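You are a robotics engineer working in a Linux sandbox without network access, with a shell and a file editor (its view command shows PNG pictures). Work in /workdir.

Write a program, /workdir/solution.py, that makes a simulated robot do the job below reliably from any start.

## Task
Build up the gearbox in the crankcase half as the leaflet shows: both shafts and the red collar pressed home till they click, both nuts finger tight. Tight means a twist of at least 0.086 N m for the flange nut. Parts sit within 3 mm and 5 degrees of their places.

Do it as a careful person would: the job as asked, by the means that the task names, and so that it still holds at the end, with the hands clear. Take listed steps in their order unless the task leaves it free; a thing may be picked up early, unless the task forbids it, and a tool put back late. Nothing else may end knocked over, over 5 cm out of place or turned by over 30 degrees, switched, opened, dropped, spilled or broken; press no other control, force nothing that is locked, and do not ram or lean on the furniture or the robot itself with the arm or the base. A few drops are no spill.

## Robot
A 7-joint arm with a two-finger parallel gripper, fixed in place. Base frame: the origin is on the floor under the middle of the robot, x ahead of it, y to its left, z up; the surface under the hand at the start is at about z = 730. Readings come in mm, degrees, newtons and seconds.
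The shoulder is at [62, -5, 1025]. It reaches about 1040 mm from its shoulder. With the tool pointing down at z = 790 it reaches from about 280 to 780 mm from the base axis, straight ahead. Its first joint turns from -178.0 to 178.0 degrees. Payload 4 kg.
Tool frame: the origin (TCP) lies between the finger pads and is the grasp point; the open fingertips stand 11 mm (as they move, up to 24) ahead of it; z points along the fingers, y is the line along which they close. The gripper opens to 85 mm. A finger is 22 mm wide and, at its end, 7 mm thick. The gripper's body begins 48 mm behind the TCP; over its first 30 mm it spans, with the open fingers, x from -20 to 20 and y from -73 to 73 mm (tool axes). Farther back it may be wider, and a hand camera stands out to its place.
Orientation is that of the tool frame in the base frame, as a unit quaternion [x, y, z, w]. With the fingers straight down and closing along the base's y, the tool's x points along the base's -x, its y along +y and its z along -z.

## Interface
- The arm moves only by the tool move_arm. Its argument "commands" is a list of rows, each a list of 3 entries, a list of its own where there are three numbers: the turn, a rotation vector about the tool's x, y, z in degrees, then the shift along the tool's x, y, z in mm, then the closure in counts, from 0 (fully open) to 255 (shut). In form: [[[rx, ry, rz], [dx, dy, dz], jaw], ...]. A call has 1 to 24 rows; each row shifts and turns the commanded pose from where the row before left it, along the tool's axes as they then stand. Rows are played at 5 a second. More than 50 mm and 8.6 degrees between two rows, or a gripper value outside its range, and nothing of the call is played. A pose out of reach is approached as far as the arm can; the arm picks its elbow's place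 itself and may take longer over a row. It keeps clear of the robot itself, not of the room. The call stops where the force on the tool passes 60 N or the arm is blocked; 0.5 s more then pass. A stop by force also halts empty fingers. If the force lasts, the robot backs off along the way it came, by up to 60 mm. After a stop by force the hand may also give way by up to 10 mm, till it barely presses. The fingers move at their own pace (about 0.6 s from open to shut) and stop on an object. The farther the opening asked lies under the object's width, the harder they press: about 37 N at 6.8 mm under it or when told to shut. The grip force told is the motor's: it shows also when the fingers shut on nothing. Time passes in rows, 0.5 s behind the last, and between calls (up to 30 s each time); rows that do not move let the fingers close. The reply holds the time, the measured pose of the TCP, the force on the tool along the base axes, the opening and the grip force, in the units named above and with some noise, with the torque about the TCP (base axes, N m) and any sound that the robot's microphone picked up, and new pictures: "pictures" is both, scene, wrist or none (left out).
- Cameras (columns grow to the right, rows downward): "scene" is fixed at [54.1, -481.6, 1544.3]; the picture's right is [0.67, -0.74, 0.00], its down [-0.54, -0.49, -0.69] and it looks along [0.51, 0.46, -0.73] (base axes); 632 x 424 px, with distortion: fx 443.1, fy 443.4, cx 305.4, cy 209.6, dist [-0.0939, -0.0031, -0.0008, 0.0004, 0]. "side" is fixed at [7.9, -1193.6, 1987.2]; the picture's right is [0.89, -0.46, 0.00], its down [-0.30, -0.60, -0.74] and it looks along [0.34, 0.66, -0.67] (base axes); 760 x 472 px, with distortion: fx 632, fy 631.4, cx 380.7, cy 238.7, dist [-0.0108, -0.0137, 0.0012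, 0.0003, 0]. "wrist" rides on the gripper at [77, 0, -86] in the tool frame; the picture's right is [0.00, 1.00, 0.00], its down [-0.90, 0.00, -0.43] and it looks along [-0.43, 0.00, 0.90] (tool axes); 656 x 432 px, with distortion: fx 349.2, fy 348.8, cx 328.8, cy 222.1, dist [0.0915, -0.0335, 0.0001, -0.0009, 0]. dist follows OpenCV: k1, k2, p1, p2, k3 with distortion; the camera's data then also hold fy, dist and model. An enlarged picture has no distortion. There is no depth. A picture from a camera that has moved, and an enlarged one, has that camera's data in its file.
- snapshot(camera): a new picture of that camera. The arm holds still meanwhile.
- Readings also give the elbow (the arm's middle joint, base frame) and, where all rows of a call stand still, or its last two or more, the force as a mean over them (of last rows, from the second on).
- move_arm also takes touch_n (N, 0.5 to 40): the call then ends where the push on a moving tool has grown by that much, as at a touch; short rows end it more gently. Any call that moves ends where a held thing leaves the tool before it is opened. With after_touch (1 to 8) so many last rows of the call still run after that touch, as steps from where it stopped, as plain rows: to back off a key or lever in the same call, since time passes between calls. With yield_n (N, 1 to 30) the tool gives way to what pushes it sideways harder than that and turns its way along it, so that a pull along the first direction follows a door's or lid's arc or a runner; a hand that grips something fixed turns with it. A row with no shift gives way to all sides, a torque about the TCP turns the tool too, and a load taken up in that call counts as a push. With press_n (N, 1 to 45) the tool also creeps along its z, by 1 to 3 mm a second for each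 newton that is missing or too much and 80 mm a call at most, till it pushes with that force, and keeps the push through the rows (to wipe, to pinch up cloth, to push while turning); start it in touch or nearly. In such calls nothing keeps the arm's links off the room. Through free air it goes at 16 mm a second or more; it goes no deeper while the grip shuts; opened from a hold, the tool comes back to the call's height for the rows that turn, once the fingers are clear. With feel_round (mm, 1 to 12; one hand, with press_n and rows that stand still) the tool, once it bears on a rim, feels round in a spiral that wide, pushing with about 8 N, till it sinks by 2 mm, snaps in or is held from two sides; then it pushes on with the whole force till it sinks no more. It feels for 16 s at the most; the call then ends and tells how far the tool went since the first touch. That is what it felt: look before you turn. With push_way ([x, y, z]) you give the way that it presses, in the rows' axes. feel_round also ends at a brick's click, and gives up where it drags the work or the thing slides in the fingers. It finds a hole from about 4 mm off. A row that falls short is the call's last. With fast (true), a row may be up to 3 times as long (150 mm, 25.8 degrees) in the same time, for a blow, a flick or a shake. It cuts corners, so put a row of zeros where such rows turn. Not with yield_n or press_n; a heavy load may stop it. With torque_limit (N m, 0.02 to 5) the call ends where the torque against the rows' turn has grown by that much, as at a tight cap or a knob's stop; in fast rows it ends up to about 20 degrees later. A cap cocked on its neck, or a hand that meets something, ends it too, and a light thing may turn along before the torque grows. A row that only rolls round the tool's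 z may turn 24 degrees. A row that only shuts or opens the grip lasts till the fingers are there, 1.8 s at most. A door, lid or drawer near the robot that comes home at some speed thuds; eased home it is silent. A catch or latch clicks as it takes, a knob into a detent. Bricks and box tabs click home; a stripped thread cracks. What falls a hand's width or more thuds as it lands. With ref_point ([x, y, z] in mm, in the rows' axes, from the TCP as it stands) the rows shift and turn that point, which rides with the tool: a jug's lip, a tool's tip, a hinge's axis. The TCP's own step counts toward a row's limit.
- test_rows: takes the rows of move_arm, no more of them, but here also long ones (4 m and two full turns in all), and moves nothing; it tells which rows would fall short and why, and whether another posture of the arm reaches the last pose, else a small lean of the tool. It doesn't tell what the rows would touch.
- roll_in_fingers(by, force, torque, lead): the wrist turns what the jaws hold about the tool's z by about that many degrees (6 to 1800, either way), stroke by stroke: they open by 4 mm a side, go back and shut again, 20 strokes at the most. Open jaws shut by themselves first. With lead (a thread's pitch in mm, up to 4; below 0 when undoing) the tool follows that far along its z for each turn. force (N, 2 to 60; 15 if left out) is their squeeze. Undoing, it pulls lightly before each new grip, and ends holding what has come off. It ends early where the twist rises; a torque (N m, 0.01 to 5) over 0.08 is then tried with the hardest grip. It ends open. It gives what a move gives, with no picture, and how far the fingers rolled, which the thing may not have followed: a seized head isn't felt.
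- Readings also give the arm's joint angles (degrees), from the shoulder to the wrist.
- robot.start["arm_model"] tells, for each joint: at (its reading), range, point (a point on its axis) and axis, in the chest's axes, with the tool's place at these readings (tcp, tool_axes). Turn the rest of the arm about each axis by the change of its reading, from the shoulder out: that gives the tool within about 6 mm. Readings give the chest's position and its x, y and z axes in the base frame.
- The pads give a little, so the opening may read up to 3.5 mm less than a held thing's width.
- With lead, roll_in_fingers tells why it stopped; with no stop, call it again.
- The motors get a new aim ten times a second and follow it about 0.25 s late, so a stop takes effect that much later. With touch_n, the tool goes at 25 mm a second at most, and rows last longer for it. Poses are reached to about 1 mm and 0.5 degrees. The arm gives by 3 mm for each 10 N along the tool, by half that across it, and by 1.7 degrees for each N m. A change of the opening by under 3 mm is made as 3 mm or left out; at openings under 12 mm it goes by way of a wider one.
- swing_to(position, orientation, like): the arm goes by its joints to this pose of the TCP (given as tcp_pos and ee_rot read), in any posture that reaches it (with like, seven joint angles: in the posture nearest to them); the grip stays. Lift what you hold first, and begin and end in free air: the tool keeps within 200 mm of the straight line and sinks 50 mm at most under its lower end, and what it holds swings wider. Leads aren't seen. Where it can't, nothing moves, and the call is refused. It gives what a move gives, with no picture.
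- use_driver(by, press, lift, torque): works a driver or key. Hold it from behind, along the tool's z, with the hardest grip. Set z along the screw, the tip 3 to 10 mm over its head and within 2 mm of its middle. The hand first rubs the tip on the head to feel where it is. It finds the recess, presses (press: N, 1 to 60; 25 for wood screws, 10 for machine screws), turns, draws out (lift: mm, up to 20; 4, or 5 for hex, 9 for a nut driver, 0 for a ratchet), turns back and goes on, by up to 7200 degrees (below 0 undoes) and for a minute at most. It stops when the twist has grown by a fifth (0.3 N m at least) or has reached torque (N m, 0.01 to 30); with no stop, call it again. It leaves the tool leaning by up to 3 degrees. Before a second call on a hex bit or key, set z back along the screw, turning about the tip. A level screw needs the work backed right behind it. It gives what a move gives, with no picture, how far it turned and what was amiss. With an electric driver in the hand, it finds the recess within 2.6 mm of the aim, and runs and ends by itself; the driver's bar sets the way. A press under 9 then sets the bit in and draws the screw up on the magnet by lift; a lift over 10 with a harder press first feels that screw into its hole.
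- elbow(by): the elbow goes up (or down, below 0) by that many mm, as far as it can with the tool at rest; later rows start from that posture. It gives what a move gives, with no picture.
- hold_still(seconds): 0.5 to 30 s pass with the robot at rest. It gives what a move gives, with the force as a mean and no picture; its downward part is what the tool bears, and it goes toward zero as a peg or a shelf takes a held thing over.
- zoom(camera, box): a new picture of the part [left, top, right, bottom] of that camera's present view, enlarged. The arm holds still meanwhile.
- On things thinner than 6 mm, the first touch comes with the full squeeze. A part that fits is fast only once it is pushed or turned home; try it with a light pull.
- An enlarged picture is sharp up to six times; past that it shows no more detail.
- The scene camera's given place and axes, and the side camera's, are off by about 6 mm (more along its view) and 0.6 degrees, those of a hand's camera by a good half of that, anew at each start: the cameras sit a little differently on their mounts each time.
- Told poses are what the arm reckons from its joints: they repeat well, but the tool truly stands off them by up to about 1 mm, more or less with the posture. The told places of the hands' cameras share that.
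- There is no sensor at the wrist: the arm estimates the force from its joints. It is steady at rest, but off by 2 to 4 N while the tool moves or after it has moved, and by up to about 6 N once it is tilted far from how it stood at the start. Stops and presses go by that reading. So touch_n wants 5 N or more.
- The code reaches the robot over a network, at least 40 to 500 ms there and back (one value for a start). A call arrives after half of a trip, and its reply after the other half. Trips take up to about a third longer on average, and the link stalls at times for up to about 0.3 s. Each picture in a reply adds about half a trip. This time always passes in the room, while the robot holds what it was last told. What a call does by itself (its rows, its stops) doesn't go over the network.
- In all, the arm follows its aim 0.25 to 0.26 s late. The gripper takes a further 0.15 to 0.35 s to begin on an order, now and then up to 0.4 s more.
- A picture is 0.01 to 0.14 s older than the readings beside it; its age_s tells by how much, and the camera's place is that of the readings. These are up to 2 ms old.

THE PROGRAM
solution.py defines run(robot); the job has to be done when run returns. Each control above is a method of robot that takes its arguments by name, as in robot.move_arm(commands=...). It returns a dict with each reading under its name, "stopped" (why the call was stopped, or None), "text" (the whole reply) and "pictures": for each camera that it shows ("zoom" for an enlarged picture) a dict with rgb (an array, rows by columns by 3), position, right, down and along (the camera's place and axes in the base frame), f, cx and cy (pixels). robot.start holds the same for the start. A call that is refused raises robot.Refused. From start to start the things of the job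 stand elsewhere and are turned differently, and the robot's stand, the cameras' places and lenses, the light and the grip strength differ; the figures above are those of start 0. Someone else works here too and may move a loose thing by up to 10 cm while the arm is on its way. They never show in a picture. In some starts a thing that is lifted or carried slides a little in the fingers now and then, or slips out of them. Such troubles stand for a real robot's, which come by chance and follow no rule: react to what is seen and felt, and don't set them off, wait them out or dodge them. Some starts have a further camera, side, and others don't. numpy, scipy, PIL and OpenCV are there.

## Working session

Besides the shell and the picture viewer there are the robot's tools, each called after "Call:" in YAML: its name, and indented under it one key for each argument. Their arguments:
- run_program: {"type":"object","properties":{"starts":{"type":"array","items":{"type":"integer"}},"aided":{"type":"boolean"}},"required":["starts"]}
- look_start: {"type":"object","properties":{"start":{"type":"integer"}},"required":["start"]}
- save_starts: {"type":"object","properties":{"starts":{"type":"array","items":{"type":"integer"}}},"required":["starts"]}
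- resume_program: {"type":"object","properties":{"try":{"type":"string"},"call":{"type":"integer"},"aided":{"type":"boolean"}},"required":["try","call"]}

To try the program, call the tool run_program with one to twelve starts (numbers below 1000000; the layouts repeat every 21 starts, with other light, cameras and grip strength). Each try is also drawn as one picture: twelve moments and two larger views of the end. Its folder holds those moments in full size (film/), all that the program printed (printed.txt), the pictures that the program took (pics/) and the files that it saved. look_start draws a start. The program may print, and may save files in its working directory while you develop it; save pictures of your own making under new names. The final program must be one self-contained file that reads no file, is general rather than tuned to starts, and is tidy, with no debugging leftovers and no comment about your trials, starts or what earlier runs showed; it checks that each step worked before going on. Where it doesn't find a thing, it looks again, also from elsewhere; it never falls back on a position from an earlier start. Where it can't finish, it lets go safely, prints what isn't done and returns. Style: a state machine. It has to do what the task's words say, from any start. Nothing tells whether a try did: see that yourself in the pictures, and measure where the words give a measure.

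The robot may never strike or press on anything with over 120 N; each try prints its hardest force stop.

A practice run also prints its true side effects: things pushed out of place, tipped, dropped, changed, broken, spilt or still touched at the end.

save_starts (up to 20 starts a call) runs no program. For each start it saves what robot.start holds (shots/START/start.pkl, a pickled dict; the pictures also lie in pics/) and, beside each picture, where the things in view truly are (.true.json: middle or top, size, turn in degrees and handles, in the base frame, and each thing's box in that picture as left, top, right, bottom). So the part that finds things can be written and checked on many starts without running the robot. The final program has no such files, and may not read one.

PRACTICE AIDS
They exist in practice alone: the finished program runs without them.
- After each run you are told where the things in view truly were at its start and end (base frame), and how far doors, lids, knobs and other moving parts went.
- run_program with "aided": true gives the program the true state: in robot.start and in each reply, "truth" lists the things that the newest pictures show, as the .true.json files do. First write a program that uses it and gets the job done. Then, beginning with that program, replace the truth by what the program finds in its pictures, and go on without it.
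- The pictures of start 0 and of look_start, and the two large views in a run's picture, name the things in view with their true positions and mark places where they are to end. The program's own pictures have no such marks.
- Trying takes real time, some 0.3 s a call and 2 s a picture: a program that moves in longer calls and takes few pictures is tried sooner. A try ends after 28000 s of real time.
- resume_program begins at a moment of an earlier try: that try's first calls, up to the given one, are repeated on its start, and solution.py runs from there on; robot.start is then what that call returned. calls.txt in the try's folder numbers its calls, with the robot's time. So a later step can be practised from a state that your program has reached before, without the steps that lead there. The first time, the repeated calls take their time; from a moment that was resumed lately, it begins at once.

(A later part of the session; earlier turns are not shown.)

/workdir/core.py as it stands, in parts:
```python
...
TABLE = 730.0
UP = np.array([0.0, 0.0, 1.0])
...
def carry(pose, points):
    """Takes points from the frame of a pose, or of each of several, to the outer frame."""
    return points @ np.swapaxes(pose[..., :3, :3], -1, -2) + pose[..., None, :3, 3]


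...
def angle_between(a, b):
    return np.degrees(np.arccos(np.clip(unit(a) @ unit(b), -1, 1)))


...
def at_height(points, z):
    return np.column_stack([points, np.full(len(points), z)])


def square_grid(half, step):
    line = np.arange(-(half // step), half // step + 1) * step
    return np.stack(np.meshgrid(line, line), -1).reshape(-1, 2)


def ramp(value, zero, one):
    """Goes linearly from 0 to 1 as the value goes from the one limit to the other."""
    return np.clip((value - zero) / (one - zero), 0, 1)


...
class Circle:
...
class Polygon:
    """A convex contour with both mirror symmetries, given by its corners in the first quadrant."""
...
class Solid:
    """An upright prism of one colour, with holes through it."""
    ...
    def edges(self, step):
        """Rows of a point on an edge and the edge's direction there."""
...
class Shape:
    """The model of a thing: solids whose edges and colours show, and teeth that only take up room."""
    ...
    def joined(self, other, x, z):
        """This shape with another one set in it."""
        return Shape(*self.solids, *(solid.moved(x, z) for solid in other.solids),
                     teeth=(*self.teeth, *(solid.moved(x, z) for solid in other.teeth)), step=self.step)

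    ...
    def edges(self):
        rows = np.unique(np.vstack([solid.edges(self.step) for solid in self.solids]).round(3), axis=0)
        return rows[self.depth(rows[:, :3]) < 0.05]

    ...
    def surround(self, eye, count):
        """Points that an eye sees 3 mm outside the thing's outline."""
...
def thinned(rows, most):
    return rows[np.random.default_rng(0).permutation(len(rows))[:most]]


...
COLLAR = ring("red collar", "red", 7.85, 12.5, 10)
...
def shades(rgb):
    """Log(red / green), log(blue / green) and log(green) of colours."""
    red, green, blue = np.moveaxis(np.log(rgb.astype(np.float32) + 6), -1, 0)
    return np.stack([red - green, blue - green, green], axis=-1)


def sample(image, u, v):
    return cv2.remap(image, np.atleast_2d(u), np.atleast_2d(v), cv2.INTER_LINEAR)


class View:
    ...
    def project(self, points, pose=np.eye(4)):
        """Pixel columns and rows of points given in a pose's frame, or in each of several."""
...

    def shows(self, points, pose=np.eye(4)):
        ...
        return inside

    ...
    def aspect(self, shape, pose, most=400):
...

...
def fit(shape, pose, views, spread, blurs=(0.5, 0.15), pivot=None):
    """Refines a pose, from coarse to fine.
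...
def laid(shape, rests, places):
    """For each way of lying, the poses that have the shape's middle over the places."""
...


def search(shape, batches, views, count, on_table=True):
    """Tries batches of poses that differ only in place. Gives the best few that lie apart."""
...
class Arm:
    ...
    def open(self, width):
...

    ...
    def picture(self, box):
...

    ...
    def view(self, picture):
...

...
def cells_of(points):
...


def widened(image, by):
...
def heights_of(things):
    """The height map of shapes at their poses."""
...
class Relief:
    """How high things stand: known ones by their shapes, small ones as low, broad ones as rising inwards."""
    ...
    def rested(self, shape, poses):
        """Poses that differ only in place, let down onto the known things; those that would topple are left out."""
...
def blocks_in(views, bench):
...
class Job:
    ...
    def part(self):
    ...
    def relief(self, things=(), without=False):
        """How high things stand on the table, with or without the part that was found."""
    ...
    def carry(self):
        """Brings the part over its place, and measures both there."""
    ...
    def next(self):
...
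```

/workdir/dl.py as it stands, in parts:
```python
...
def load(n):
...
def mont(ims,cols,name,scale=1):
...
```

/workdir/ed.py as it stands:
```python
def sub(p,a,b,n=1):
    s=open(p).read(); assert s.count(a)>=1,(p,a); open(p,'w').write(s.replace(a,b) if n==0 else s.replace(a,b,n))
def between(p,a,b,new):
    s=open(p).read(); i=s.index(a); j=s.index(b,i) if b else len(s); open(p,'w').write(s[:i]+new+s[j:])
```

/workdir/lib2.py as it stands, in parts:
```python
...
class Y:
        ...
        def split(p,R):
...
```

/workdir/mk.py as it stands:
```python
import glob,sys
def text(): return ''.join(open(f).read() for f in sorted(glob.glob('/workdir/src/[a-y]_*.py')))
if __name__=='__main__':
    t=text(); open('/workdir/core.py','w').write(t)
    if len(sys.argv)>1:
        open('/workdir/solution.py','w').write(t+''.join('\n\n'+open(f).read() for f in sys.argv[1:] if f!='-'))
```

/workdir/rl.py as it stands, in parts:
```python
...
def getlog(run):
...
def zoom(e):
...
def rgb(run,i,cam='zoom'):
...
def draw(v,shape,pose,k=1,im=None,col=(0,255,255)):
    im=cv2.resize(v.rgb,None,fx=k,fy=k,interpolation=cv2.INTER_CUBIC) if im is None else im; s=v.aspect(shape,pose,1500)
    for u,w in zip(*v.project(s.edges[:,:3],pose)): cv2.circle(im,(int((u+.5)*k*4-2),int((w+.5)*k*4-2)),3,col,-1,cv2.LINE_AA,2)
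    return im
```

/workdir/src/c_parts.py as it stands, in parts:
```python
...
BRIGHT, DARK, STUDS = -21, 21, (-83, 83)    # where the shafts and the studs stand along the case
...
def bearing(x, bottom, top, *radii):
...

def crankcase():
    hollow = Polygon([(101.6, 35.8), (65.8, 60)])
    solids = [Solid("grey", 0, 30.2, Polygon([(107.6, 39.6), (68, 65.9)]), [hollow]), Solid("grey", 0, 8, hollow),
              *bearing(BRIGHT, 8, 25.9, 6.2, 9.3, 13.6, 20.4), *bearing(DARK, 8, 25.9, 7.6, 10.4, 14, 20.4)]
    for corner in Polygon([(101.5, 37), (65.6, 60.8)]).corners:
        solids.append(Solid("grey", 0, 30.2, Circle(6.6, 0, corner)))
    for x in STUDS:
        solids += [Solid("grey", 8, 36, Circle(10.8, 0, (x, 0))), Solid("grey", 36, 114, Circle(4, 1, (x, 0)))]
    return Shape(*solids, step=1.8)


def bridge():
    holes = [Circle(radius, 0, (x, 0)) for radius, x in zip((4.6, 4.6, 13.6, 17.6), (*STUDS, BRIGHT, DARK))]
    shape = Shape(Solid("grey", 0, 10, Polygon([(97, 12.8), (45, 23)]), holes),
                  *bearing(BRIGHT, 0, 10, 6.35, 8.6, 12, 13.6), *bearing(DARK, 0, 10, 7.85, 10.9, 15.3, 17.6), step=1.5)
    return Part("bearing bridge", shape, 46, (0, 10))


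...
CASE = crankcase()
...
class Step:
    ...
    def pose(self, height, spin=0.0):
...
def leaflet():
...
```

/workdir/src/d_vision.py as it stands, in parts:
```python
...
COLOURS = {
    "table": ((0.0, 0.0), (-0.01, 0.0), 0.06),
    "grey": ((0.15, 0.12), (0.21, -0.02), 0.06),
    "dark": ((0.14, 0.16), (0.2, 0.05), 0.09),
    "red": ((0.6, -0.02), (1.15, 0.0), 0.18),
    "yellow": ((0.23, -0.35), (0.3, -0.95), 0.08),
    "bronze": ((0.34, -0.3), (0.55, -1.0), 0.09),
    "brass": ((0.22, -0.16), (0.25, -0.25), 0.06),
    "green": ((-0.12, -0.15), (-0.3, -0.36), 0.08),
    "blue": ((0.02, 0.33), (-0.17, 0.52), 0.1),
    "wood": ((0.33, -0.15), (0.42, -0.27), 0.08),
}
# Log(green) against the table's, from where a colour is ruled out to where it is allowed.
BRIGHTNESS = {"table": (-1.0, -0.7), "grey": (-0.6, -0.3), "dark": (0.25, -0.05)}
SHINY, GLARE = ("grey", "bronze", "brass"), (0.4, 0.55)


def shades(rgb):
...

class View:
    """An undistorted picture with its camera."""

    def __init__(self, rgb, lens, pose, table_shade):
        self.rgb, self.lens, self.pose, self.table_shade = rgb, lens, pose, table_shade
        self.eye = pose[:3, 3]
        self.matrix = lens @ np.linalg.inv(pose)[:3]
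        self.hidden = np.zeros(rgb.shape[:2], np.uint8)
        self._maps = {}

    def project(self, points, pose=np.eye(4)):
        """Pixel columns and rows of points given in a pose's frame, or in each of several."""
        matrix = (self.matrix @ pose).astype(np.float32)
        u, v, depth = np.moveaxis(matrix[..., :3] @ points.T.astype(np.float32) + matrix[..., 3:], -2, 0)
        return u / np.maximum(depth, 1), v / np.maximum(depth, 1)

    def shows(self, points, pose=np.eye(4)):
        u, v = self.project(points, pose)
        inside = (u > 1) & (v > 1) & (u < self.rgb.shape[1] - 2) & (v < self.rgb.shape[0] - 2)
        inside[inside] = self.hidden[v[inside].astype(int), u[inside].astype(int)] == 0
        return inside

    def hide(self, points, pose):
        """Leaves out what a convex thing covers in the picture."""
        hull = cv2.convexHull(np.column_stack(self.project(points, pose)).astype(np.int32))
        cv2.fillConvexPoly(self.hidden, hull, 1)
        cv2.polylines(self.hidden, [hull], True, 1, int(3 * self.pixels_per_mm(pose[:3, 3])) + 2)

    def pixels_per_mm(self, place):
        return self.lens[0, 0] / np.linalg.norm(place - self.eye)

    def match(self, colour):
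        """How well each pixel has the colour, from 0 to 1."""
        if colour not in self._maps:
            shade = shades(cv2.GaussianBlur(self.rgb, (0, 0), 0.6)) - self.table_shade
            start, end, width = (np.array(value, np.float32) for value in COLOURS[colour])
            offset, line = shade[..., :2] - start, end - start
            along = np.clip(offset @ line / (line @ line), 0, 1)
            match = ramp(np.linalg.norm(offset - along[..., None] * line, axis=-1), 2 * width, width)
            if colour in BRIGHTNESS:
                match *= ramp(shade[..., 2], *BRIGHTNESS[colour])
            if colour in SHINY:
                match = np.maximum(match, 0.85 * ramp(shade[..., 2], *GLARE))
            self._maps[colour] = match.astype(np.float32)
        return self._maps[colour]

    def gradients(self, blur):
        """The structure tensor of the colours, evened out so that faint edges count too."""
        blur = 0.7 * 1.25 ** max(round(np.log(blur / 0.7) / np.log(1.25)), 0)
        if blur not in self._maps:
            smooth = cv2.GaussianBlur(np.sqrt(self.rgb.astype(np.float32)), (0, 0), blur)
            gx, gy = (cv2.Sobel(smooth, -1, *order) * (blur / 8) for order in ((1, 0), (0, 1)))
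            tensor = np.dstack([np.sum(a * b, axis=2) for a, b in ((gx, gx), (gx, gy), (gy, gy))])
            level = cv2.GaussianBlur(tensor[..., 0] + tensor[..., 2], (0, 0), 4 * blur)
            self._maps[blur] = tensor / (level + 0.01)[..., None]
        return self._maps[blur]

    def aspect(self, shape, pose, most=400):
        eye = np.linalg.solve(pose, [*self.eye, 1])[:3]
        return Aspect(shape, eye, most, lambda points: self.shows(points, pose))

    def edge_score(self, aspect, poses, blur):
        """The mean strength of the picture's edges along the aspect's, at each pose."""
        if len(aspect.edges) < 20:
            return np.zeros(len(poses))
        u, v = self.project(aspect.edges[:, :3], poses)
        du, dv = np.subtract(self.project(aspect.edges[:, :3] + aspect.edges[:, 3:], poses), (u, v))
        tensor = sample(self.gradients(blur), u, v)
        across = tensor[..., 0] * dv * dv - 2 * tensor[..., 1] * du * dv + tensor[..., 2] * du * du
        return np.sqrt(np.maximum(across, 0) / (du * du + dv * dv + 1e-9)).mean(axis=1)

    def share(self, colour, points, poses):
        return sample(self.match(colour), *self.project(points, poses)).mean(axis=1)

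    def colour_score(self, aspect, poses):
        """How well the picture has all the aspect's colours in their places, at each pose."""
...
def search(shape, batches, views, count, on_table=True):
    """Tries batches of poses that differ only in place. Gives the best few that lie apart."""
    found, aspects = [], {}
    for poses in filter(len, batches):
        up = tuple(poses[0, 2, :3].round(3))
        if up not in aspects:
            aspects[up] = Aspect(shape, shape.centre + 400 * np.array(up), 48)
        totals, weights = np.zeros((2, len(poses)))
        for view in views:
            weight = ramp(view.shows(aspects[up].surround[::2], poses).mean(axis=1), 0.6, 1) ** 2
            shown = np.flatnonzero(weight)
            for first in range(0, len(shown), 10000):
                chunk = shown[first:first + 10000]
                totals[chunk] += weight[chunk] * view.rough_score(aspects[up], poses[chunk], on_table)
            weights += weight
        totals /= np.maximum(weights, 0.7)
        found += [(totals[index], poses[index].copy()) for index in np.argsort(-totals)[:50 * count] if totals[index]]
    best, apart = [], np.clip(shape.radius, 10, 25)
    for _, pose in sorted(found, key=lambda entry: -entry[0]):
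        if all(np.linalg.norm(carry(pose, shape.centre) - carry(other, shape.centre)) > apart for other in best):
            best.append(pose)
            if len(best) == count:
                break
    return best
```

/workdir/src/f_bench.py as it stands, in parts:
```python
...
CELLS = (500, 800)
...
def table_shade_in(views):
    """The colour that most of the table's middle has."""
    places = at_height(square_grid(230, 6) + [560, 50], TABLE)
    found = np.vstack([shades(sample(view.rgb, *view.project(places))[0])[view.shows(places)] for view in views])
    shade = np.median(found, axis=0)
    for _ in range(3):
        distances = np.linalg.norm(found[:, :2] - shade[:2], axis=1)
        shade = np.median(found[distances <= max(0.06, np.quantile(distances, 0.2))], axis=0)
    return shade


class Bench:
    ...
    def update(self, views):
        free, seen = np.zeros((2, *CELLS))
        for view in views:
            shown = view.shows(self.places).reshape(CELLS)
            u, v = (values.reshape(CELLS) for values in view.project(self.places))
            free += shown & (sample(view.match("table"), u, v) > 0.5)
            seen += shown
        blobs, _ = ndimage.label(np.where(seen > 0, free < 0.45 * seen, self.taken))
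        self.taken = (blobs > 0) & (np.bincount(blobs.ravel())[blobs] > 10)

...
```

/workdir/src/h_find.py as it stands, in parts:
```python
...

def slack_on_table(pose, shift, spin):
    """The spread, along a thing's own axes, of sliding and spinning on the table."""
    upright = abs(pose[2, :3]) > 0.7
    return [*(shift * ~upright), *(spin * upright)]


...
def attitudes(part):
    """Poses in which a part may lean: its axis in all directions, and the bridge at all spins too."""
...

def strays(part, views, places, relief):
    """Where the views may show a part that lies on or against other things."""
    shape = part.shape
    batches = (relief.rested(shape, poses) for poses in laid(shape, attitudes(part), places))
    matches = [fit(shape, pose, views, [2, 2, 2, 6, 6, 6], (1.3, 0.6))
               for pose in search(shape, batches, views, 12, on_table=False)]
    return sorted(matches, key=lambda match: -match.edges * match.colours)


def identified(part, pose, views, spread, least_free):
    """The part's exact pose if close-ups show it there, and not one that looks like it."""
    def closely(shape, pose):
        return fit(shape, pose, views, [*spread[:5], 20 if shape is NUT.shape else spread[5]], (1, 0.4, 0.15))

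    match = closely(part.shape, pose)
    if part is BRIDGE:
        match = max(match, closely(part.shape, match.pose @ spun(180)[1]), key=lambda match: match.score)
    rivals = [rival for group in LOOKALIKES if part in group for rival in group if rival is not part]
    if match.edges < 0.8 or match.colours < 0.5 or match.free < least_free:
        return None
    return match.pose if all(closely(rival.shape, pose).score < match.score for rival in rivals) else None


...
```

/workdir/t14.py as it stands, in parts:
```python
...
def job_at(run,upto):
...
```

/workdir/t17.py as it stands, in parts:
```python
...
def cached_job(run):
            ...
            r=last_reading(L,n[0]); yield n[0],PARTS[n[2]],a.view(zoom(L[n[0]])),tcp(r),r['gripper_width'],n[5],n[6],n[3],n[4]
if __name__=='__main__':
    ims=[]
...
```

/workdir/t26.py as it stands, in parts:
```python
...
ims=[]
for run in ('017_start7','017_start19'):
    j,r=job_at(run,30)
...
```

View /workdir/my/a.png

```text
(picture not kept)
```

```bash
cd /workdir && cat > t28.py <<'E'
from t17 import *
run='017_start13'; d=getlog(run); L=d['log']; a,case=cached_job(run)
for n in d['notes']:
    if n[1]=='fit' and 788<n[0]<800 and n[3]>1:
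        v=a.view(zoom(L[n[0]])); asp=v.aspect(COLLAR.shape,n[6]); sh=shades(cv2.GaussianBlur(v.rgb,(0,0),0.6))-v.table_shade
        s=sample(sh,*v.project(asp.patches['red'],n[6]))[0]; print(n[0],n[6][:3,3],np.percentile(s,[10,50,90],axis=0).T.ravel(), np.median(sample(v.rgb,*v.project(asp.patches['red'],n[6]))[0],axis=0))
# wood
for run in ('017_start13','017_start16','017_start19','017_start1','016_start9'):
    j,r=job_at(run,30); b=blocks_in(j.views,j.bench)[0].pose; o=[]
    for v in j.views:
        p=at_height(square_grid(16,2),22); p=p[v.shows(p,b)]
        if len(p): o.append(sample(shades(v.rgb)-v.table_shade,*v.project(p,b))[0])
    print(run,np.percentile(np.vstack(o),[25,50,90],axis=0).T.ravel())
E
python3 t28.py | grep -v ^end
```

```text
791 [910.03 175.55 730.  ] [ 1.1   1.12  1.14 -0.31 -0.27 -0.24 -0.91 -0.75 -0.7 ] [164.  55.  32.]
795 [910.38 175.39 730.  ] [ 1.1   1.12  1.14 -0.31 -0.28 -0.26 -0.88 -0.74 -0.72] [165.5  56.   32. ]
799 [909.92 175.47 730.  ] [ 1.09  1.12  1.14 -0.31 -0.27 -0.24 -0.84 -0.7  -0.66] [171.  58.  34.]
017_start13 [ 0.33  0.36  0.38 -0.18 -0.15 -0.04 -0.09 -0.01  0.08]
017_start16 [ 0.33  0.36  0.38 -0.17 -0.15 -0.05 -0.12 -0.02  0.12]
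017_start19 [ 0.23  0.33  0.39 -0.16 -0.09  0.08 -0.84 -0.58  0.02]
017_start1 [ 0.35  0.36  0.39 -0.17 -0.13  0.07 -0.07 -0.01  0.08]
016_start9 [ 0.35  0.37  0.39 -0.19 -0.17 -0.07 -0.1  -0.01  0.09]
```

```bash
cd /workdir && cp -r src src_v1 && python3 - <<'E'
from ed import *
f='src/c_parts.py'
between(f,"def crankcase():","def bridge():",'''def crankcase():
    hollow, floor = Polygon([(101.6, 35.8), (65.8, 60)]), 14
    solids = [Solid("grey", 0, 30.2, Polygon([(107.6, 39.6), (68, 65.9)]), [hollow]), Solid("grey", 0, floor, hollow),
              *bearing(BRIGHT, floor, 25.9, 6.2, 9.3, 13.6, 20.4), *bearing(DARK, floor, 25.9, 7.6, 10.4, 14, 20.4)]
    for corner in Polygon([(101.5, 37), (65.6, 60.8)]).corners:
        solids.append(Solid("grey", 0, 30.2, Circle(6.6, 0, corner)))
    for x in STUDS:
        solids += [Solid("grey", floor, 36, Circle(10.8, 0, (x, 0))), Solid("grey", 36, 114, Circle(4, 1, (x, 0)))]
    return Shape(*solids, step=1.8)


''')
f='src/d_vision.py'
sub(f,'"red": ((0.6, -0.02), (1.15, 0.0), 0.18),','"red": ((0.68, -0.05), (1.17, -0.15), 0.18),')
sub(f,'"yellow": ((0.23, -0.35), (0.3, -0.95), 0.08),','"yellow": ((0.23, -0.35), (0.33, -1.25), 0.08),')
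sub(f,'"bronze": ((0.34, -0.3), (0.55, -1.0), 0.09),','"bronze": ((0.36, -0.3), (0.63, -1.3), 0.09),')
sub(f,'"blue": ((0.02, 0.33), (-0.17, 0.52), 0.1),','"blue": ((0.02, 0.36), (-0.2, 0.55), 0.1),')
sub(f,'"wood": ((0.33, -0.15), (0.42, -0.27), 0.08),','"wood": ((0.34, -0.08), (0.42, -0.25), 0.08),')
sub(f,'"dark": (0.25, -0.05)}','"dark": (0.4, 0.1)}')
between(f,"class View:","    def aspect(self",'''class View:
    """An undistorted picture with its camera."""

    def __init__(self, rgb, lens, pose, table_shade):
        self.rgb, self.lens, self.pose, self.table_shade = rgb, lens, pose, table_shade
        self.eye = pose[:3, 3]
        self.matrix = lens @ np.linalg.inv(pose)[:3]
        self.range = np.full(rgb.shape[:2], FAR, np.uint16)     # the depth up to which each pixel sees

    def project(self, points, pose=np.eye(4)):
        """Pixel columns, rows and depths of points given in a pose's frame, or in each of several."""
        matrix = (self.matrix @ pose).astype(np.float32)
        u, v, depth = np.moveaxis(matrix[..., :3] @ points.T.astype(np.float32) + matrix[..., 3:], -2, 0)
        return u / np.maximum(depth, 1), v / np.maximum(depth, 1), depth

    def sample(self, image, points, pose=np.eye(4)):
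        u, v, _ = self.project(points, pose)
        return sample(image, u, v)

    def shows(self, points, pose=np.eye(4)):
        u, v, depth = self.project(points, pose)
        inside = (u > 1) & (v > 1) & (u < self.rgb.shape[1] - 2) & (v < self.rgb.shape[0] - 2)
        inside[inside] = depth[inside] < self.range[v[inside].astype(int), u[inside].astype(int)]
        return inside

    def hide(self, points, pose):
        """Leaves out what a convex thing covers in the picture."""
        hull = cv2.convexHull(np.column_stack(self.project(points, pose)[:2]).astype(np.int32))
        cv2.fillConvexPoly(self.range, hull, 0)
        cv2.polylines(self.range, [hull], True, 0, int(3 * self.pixels_per_mm(pose[:3, 3])) + 2)

    def hide_behind(self, shape, pose):
        """Leaves out what lies behind a thing."""
        u, v, depth = self.project(shape.body[self.shows(shape.body, pose)], pose)
        ranges = np.full_like(self.range, FAR)
        np.minimum.at(ranges, (v.astype(int), u.astype(int)), (depth + 6).astype(np.uint16))
        size = 2 * int(1.3 * self.pixels_per_mm(carry(pose, shape.centre))) + 1
        self.range = np.minimum(self.range, cv2.erode(ranges, np.ones((size, size), np.uint8)))
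        return self

    def pixels_per_mm(self, place):
        return self.lens[0, 0] / np.linalg.norm(place - self.eye)

    @lru_cache(64)
    def match(self, colour):
        """How well each pixel has the colour, from 0 to 255."""
        shade = shades(cv2.GaussianBlur(self.rgb, (0, 0), 0.6)) - self.table_shade
        start, end, width = (np.array(value, np.float32) for value in COLOURS[colour])
        offset, line = shade[..., :2] - start, end - start
        along = np.clip(offset @ line / (line @ line), 0, 1)
        match = ramp(np.linalg.norm(offset - along[..., None] * line, axis=-1), 2 * width, width)
        if colour in BRIGHTNESS:
            match *= ramp(shade[..., 2], *BRIGHTNESS[colour])
        if colour in SHINY:
            match = np.maximum(match, 0.85 * ramp(shade[..., 2], *GLARE))
        return (255 * match).astype(np.uint8)

    @lru_cache(16)
    def gradients(self, scale):
        """The structure tensor of the colours, evened out so that faint edges count too."""
        blur = 0.7 * 1.25 ** scale
        smooth = cv2.GaussianBlur(np.sqrt(self.rgb.astype(np.float32)), (0, 0), blur)
        gx, gy = (cv2.Sobel(smooth, -1, *order) * (blur / 8) for order in ((1, 0), (0, 1)))
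        tensor = np.dstack([np.einsum("ijk,ijk->ij", a, b) for a, b in ((gx, gx), (gx, gy), (gy, gy))])
        level = cv2.GaussianBlur(tensor[..., 0] + tensor[..., 2], (0, 0), 4 * blur)
        return tensor / (level + 0.01)[..., None]

''')
sub(f,'''        u, v = self.project(aspect.edges[:, :3], poses)
        du, dv = np.subtract(self.project(aspect.edges[:, :3] + aspect.edges[:, 3:], poses), (u, v))
        tensor = sample(self.gradients(blur), u, v)
''','''        u, v, _ = start = self.project(aspect.edges[:, :3], poses)
        du, dv, _ = np.subtract(self.project(aspect.edges[:, :3] + aspect.edges[:, 3:], poses), start)
        tensor = sample(self.gradients(max(round(np.log(blur / 0.7) / np.log(1.25)), 0)), u, v)
''')
sub(f,"return sample(self.match(colour), *self.project(points, poses)).mean(axis=1)","return self.sample(self.match(colour), points, poses).mean(axis=1) / 255")
sub(f,'''SHINY, GLARE = ("grey", "bronze", "brass"), (0.4, 0.55)
''','''SHINY, GLARE = ("grey", "bronze", "brass"), (0.4, 0.55)
FAR = 9999
''')
sub(f,"view.shows(aspects[up].surround[::2], poses).mean(axis=1), 0.6, 1) ** 2","view.shows(aspects[up].edges[:12, :3], poses).mean(axis=1), 0.5, 1) ** 2")
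f='src/f_bench.py'
sub(f,"shades(sample(view.rgb, *view.project(places))[0])[view.shows(places)]","shades(view.sample(view.rgb, places)[0])[view.shows(places)]")
sub(f,"u, v = (values.reshape(CELLS) for values in view.project(self.places))","u, v, _ = (values.reshape(CELLS) for values in view.project(self.places))")
sub(f,'(sample(view.match("table"), u, v) > 0.5)','(sample(view.match("table"), u, v) > 127)')
sub('rl.py',"for u,w in zip(*v.project(s.edges[:,:3],pose))","for u,w,_ in zip(*v.project(s.edges[:,:3],pose))")
E
python3 mk.py && cat > t29.py <<'E'
"""dev: dataset of CHECK pictures"""
from t17 import *
def checks():
    for run in [f.split('/')[1] for f in sorted(glob.glob('runs/01[5-9]*/log.pkl')+glob.glob('runs/02*/log.pkl'))]:
        d=getlog(run); L=d['log']; a,case=cached_job(run); st=None; done=0; steps=leaflet(); prev=None; fits=[]
        for n in d['notes']:
            if n[1]=='state': prev,st=st,n[2]; done+=st=='next'; fits=[]
            if n[1]=='fit' and n[2]=='case' and st=='check': fits.append(n); case=max(fits,key=lambda n:n[3])[6]
            if n[1]=='level': yield run,n[0],done,prev,n[3],a.view(zoom(L[n[0]])),case
BUILT=[CASE]
for s in leaflet(): BUILT.append(BUILT[-1].joined(s.part.shape,s.x,s.seat))
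if __name__=='__main__':
    steps=leaflet(); out=[]
    for run,i,done,prev,old,view,case in checks():
        step=steps[done]; shape=step.part.shape; view.hide_behind(BUILT[done],case)
        levels=np.arange(-4,16,.25); poses=case@np.array([step.pose(step.seat+l) for l in levels])
        asp=view.aspect(shape,case@step.pose(step.seat+3))
        e=view.edge_score(asp,poses,0.35*view.pixels_per_mm(poses[0,:3,3])); c=view.colour_score(asp,poses); b=np.argmax(e+c)
        out.append((run,i,step.part.name,prev,old,levels[b],e[b],c[b],np.median(e)))
    pickle.dump(out,open('my/checks.pkl','wb'))
E
time python3 t29.py >/dev/null; cat > t30.py <<'E'
import pickle,collections,numpy as np
O=pickle.load(open('my/checks.pkl','rb')); P=collections.defaultdict(list); N=collections.defaultdict(list)
for run,i,name,prev,old,l,e,c,m in O:
    pos=old is not None or (run,i) in(('017_start17',464),('017_start19',551),('017_start19',148))
    (P if pos else N)[name].append((round(float(e),2),round(float(c),2),float(l),old))
for k in P:
    p=P[k]; print(k.replace('ringed ','')[:16].ljust(16),len(p),'e',sorted(x[0] for x in p)[:3],'c',sorted(x[1] for x in p)[:2],'dl',[(x[2],float(x[3])) for x in p if x[3] is not None and abs(x[2]-x[3])>1][:3],'NEG',sorted([x[:2] for x in N[k]],key=lambda x:-x[0]*x[1])[:3])
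E
python3 t30.py
```

```text
dark shaft       44 e [0.59, 0.64, 0.68] c [0.7, 0.83] dl [] NEG []
bright shaft     42 e [0.74, 0.87, 0.87] c [0.91, 0.91] dl [] NEG [(0.47, 0.9)]
red bright gear  21 e [0.87, 0.94, 0.95] c [0.93, 0.93] dl [] NEG [(0.5, 0.46), (0.48, 0.46)]
red dark gear    25 e [0.93, 1.0, 1.06] c [0.88, 0.94] dl [] NEG []
yellow bright ge 20 e [0.91, 0.98, 1.05] c [0.92, 0.92] dl [] NEG [(0.57, 0.0), (0.52, 0.0), (0.53, 0.0)]
yellow dark gear 27 e [0.93, 0.99, 0.99] c [0.88, 0.94] dl [] NEG [(0.39, 0.2), (0.39, 0.19), (0.53, 0.0)]
green bright gea 17 e [0.67, 0.91, 1.1] c [0.93, 0.94] dl [] NEG [(0.48, 0.33), (0.47, 0.0), (0.51, 0.0)]
green dark gear  24 e [0.75, 0.84, 0.94] c [0.82, 0.93] dl [] NEG [(0.51, 0.0), (0.5, 0.0), (0.5, 0.0)]
blue bright gear 17 e [1.05, 1.26, 1.27] c [0.92, 0.95] dl [] NEG [(0.49, 0.0)]
blue dark gear   18 e [0.69, 1.0, 1.05] c [0.94, 0.95] dl [] NEG [(0.54, 0.0), (0.53, 0.0)]
distance tube    27 e [0.62, 0.81, 0.81] c [0.98, 0.98] dl [(-0.25, -2.5)] NEG [(0.64, 0.98)]
small spacer     12 e [0.85, 0.86, 0.92] c [0.9, 0.95] dl [] NEG [(0.44, 0.29)]
large spacer     12 e [1.04, 1.07, 1.12] c [0.9, 0.99] dl [] NEG [(0.77, 0.0)]
bearing bridge   8 e [1.12, 1.31, 1.31] c [0.98, 0.98] dl [] NEG []
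oil seal         7 e [0.67, 0.74, 0.83] c [0.96, 0.98] dl [] NEG [(0.7, 0.24)]
flange nut       22 e [0.68, 0.71, 0.75] c [0.77, 0.81] dl [] NEG [(0.34, 0.01)]
front sprocket   5 e [0.98, 0.99, 1.01] c [0.86, 0.9] dl [] NEG [(0.48, 0.05)]
red collar       10 e [0.89, 1.05, 1.1] c [0.85, 0.95] dl [] NEG [(0.61, 0.0)]
real	0m21.642s
user	0m21.400s
sys	0m0.541s
```

```bash
cd /workdir && python3 - <<'E'
from ed import *
f='src/h_find.py'
between(f,"def strays(","def identified(",'''def strays(part, views, places, reliefs):
    """Where the views may show a part that lies on or against other things, the likeliest first."""
    shape = part.shape
    batches = (relief.rested(shape, poses) for poses in laid(shape, attitudes(part), places) for relief in reliefs)
    matches = [fit(shape, pose, seen, [2, 2, 2.5, 6, 6, 6], (1.3, 0.6))
               for pose in search(shape, batches, views, 10, on_table=False) if (seen := showing(shape, pose, views))]
    return sorted(matches, key=lambda match: -match.edges * match.colours)


''')
sub(f,"def slack_on_table(",'''def showing(shape, pose, views):
    """The views that show a thing nearly as fully as the best of them does."""
    shares = [view.shows(thinned(shape.body, 200), pose).mean() for view in views]
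    return [view for view, share in zip(views, shares) if share > 0.7 * max(shares)]


def slack_on_table(''')
E
python3 mk.py; cat > t31.py <<'E'
"""dev: dataset of rummages"""
from t29 import *
def rummages(runs):
    for run in runs:
        d=getlog(run); L=d['log']; a,case=cached_job(run); done=0; cur=None; out=[]; epoch=0
        for n in d['notes']:
            if n[1]=='state':
                done+=n[2]=='next'; epoch+=n[2] in('carry','drag')
                if cur is not None and n[2]=='pick':
                    good=[f for f in cur['fits'] if f[2]==leaflet()[done].part.name]; cur['truth']=good[-1][6]
                cur=None
                if n[2]=='rummage':
                    z=[i for i in range(n[0]+1,min(n[0]+16,len(L))) if L[i][0]=='zoom' and L[i][1]['box']==[125,0,530,270]][:3]
                    cur=dict(run=run,i=n[0],done=done,case=case,z=z,fits=[],truth=None,epoch=epoch); out.append(cur)
            if n[1]=='fit' and n[2]=='case' and n[3]>0.8: case=n[6]
            if n[1]=='fit' and cur is not None: cur['fits'].append(n)
        seen=set()
        for c in out:
            if (c['done'],c['epoch']) in seen: continue
            seen.add((c['done'],c['epoch']))
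            c['truth']=next((o['truth'] for o in out if (o['done'],o['epoch'])==(c['done'],c['epoch']) and o['truth'] is not None),None)
            c['views']=[a.view(zoom(L[i])) for i in c['z']]; yield c
RUNS=['016_start%d'%s for s in (2,4,6,7,9,11)]+['017_start7','017_start17','017_start19']
def loc(case,pose,shape): 
    p=np.linalg.inv(case)@pose; return np.r_[carry(p,shape.centre)[0],angle_between(p[:3,2]*np.sign(p[2,2]),UP)].round()
if __name__=='__main__':
    ims=[]; P=[]
    for c in rummages(RUNS):
        part=leaflet()[c['done']].part; built=BUILT[c['done']]; case=c['case']; t=time.time()
        if c['done']==0 and c['epoch']==0: continue
        views=[v.hide_behind(built,case) for v in c['views']]
        none=np.zeros(CELLS,bool); reliefs=[Relief(none,[(s,case)]) for s in (built,CASE)]
        places=at_height(square_grid(120+part.shape.radius,3)+case[:2,3],TABLE)
        places=places[widened(heights_of([(CASE,case)])>0,10+part.shape.radius)[cells_of(places)]>0]
        ms=strays(part,views,places,reliefs)
        print(c['run'][2:],c['i'],part.name.replace('ringed ','')[:11],'true',None if c['truth'] is None else loc(case,c['truth'],part.shape),' '.join('%s %.2f %.2f;'%(loc(case,m.pose,part.shape),m.edges,m.colours) for m in ms[:2]),'%.0fs'%(time.time()-t),flush=True)
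        v=views[1]; im=draw(v,part.shape,ms[0].pose); u,w,_=v.project(carry(ms[0].pose,part.shape.centre)); u,w=int(np.clip(u[0],90,566)),int(np.clip(w[0],90,347)); ims.append(im[w-90:w+90,u-90:u+90])
        P.append((c['run'],c['i'],c['done'],case,ms[0].pose))
    mont(ims,7,'a',1.2); pickle.dump(P,open('my/strays.pkl','wb'))
E
time python3 t31.py
```

```text
6_start2 207 yellow brig true [ 96. -43.  36.   0.] [ 14. -57.  48.  80.] 1.39 0.89; [42. 57. 49. 81.] 1.26 0.85; 25s
6_start2 354 green brigh true [-33.  59.  48.  88.] [-24.  57.  50.  80.] 1.25 0.88; [-44.  57.  48.  80.] 1.21 0.88; 25s
6_start4 334 yellow dark true [ -3. -61.  55.  89.] [ -4. -64.  41.  79.] 1.44 0.99; [17. 68. 44. 80.] 1.27 0.90; 26s
6_start4 593 yellow dark true [ -7. -61.  36.  90.] [ -7. -64.  42.  80.] 1.31 1.00; [ 39. -48.  31.  27.] 1.28 0.85; 24s
6_start4 925 blue dark g true [ 61. -31.  20.   2.] [16. 57. 47. 80.] 1.28 0.92; [-6. 57. 48. 80.] 1.29 0.91; 24s
6_start6 200 yellow brig true [ 97. -43.  37.   4.] [ 10. -57.  47.  80.] 1.41 0.91; [-12. -57.  47.  80.] 1.42 0.88; 25s
6_start6 467 blue dark g true [ 35. -60.  29.  90.] [ 19. -53.  34.  81.] 1.22 0.96; [43. 57. 48. 81.] 1.24 0.84; 23s
6_start7 195 yellow brig true [ 93. -44.  36.   6.] [-97. -20.  44.  69.] 1.00 0.95; [ 92. -19.  48.  79.] 0.95 0.99; 22s
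6_start7 260 yellow brig true None [ 92. -20.  46.  79.] 1.00 1.00; [-98.  28.  45.  77.] 0.94 0.98; 25s
6_start9 252 yellow brig true [ 95. -43.  36.   1.] [103.   7.  50.  89.] 1.03 0.99; [-97.  13.  50.  88.] 0.94 0.99; 25s
6_start9 344 yellow dark true [ 39. -40.  44.  21.] [ 39. -39.  44.  21.] 1.39 0.75; [-44. -51.  39.  75.] 0.88 0.92; 25s
6_start9 436 green brigh true [-0. 42. 26. 30.] [-103.   -5.   50.   89.] 0.97 0.98; [31. 55. 47. 71.] 0.80 1.00; 25s
6_start9 499 green brigh true None [103.   4.  49.  89.] 0.94 0.95; [-8. 55. 47. 71.] 0.83 0.99; 25s
6_start11 195 yellow brig true [ 95. -42.  36.   3.] [ 26. 101.  20.  76.] 1.01 1.00; [-35.  58.  47.  81.] 1.22 0.65; 24s
6_start11 293 yellow dark true [ 11. -61.  54.  90.] [ 40. -43.  28.  22.] 1.29 0.87; [ -7. -64.  41.  80.] 1.15 0.95; 25s
7_start7 387 green dark  true [ 18. -61.  37.   3.] [ 19. -60.  37.   6.] 1.21 0.96; [11. 21. 51. 88.] 0.79 1.00; 25s
7_start7 565 distance tu true None [61. 30. 42.  0.] 1.28 1.00; [-31. -32.  42.  79.] 1.10 0.99; 22s
7_start17 498 oil seal true [ 37. -56.  22.  89.] [106.  12.  44.  87.] 1.32 0.93; [98. -5. 45. 86.] 1.13 1.00; 23s
7_start19 182 dark shaft true [20.  0. 76.  0.] [20.  1. 76.  0.] 0.89 0.97; [20. 13. 77. 13.] 0.71 0.90; 48s
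7_start19 571 blue dark g true None [13. 43. 31. 86.] 1.00 0.92; [-103.  -18.   46.   71.] 0.91 0.98; 37s
real	8m44.525s
user	8m2.690s
sys	0m41.164s
```

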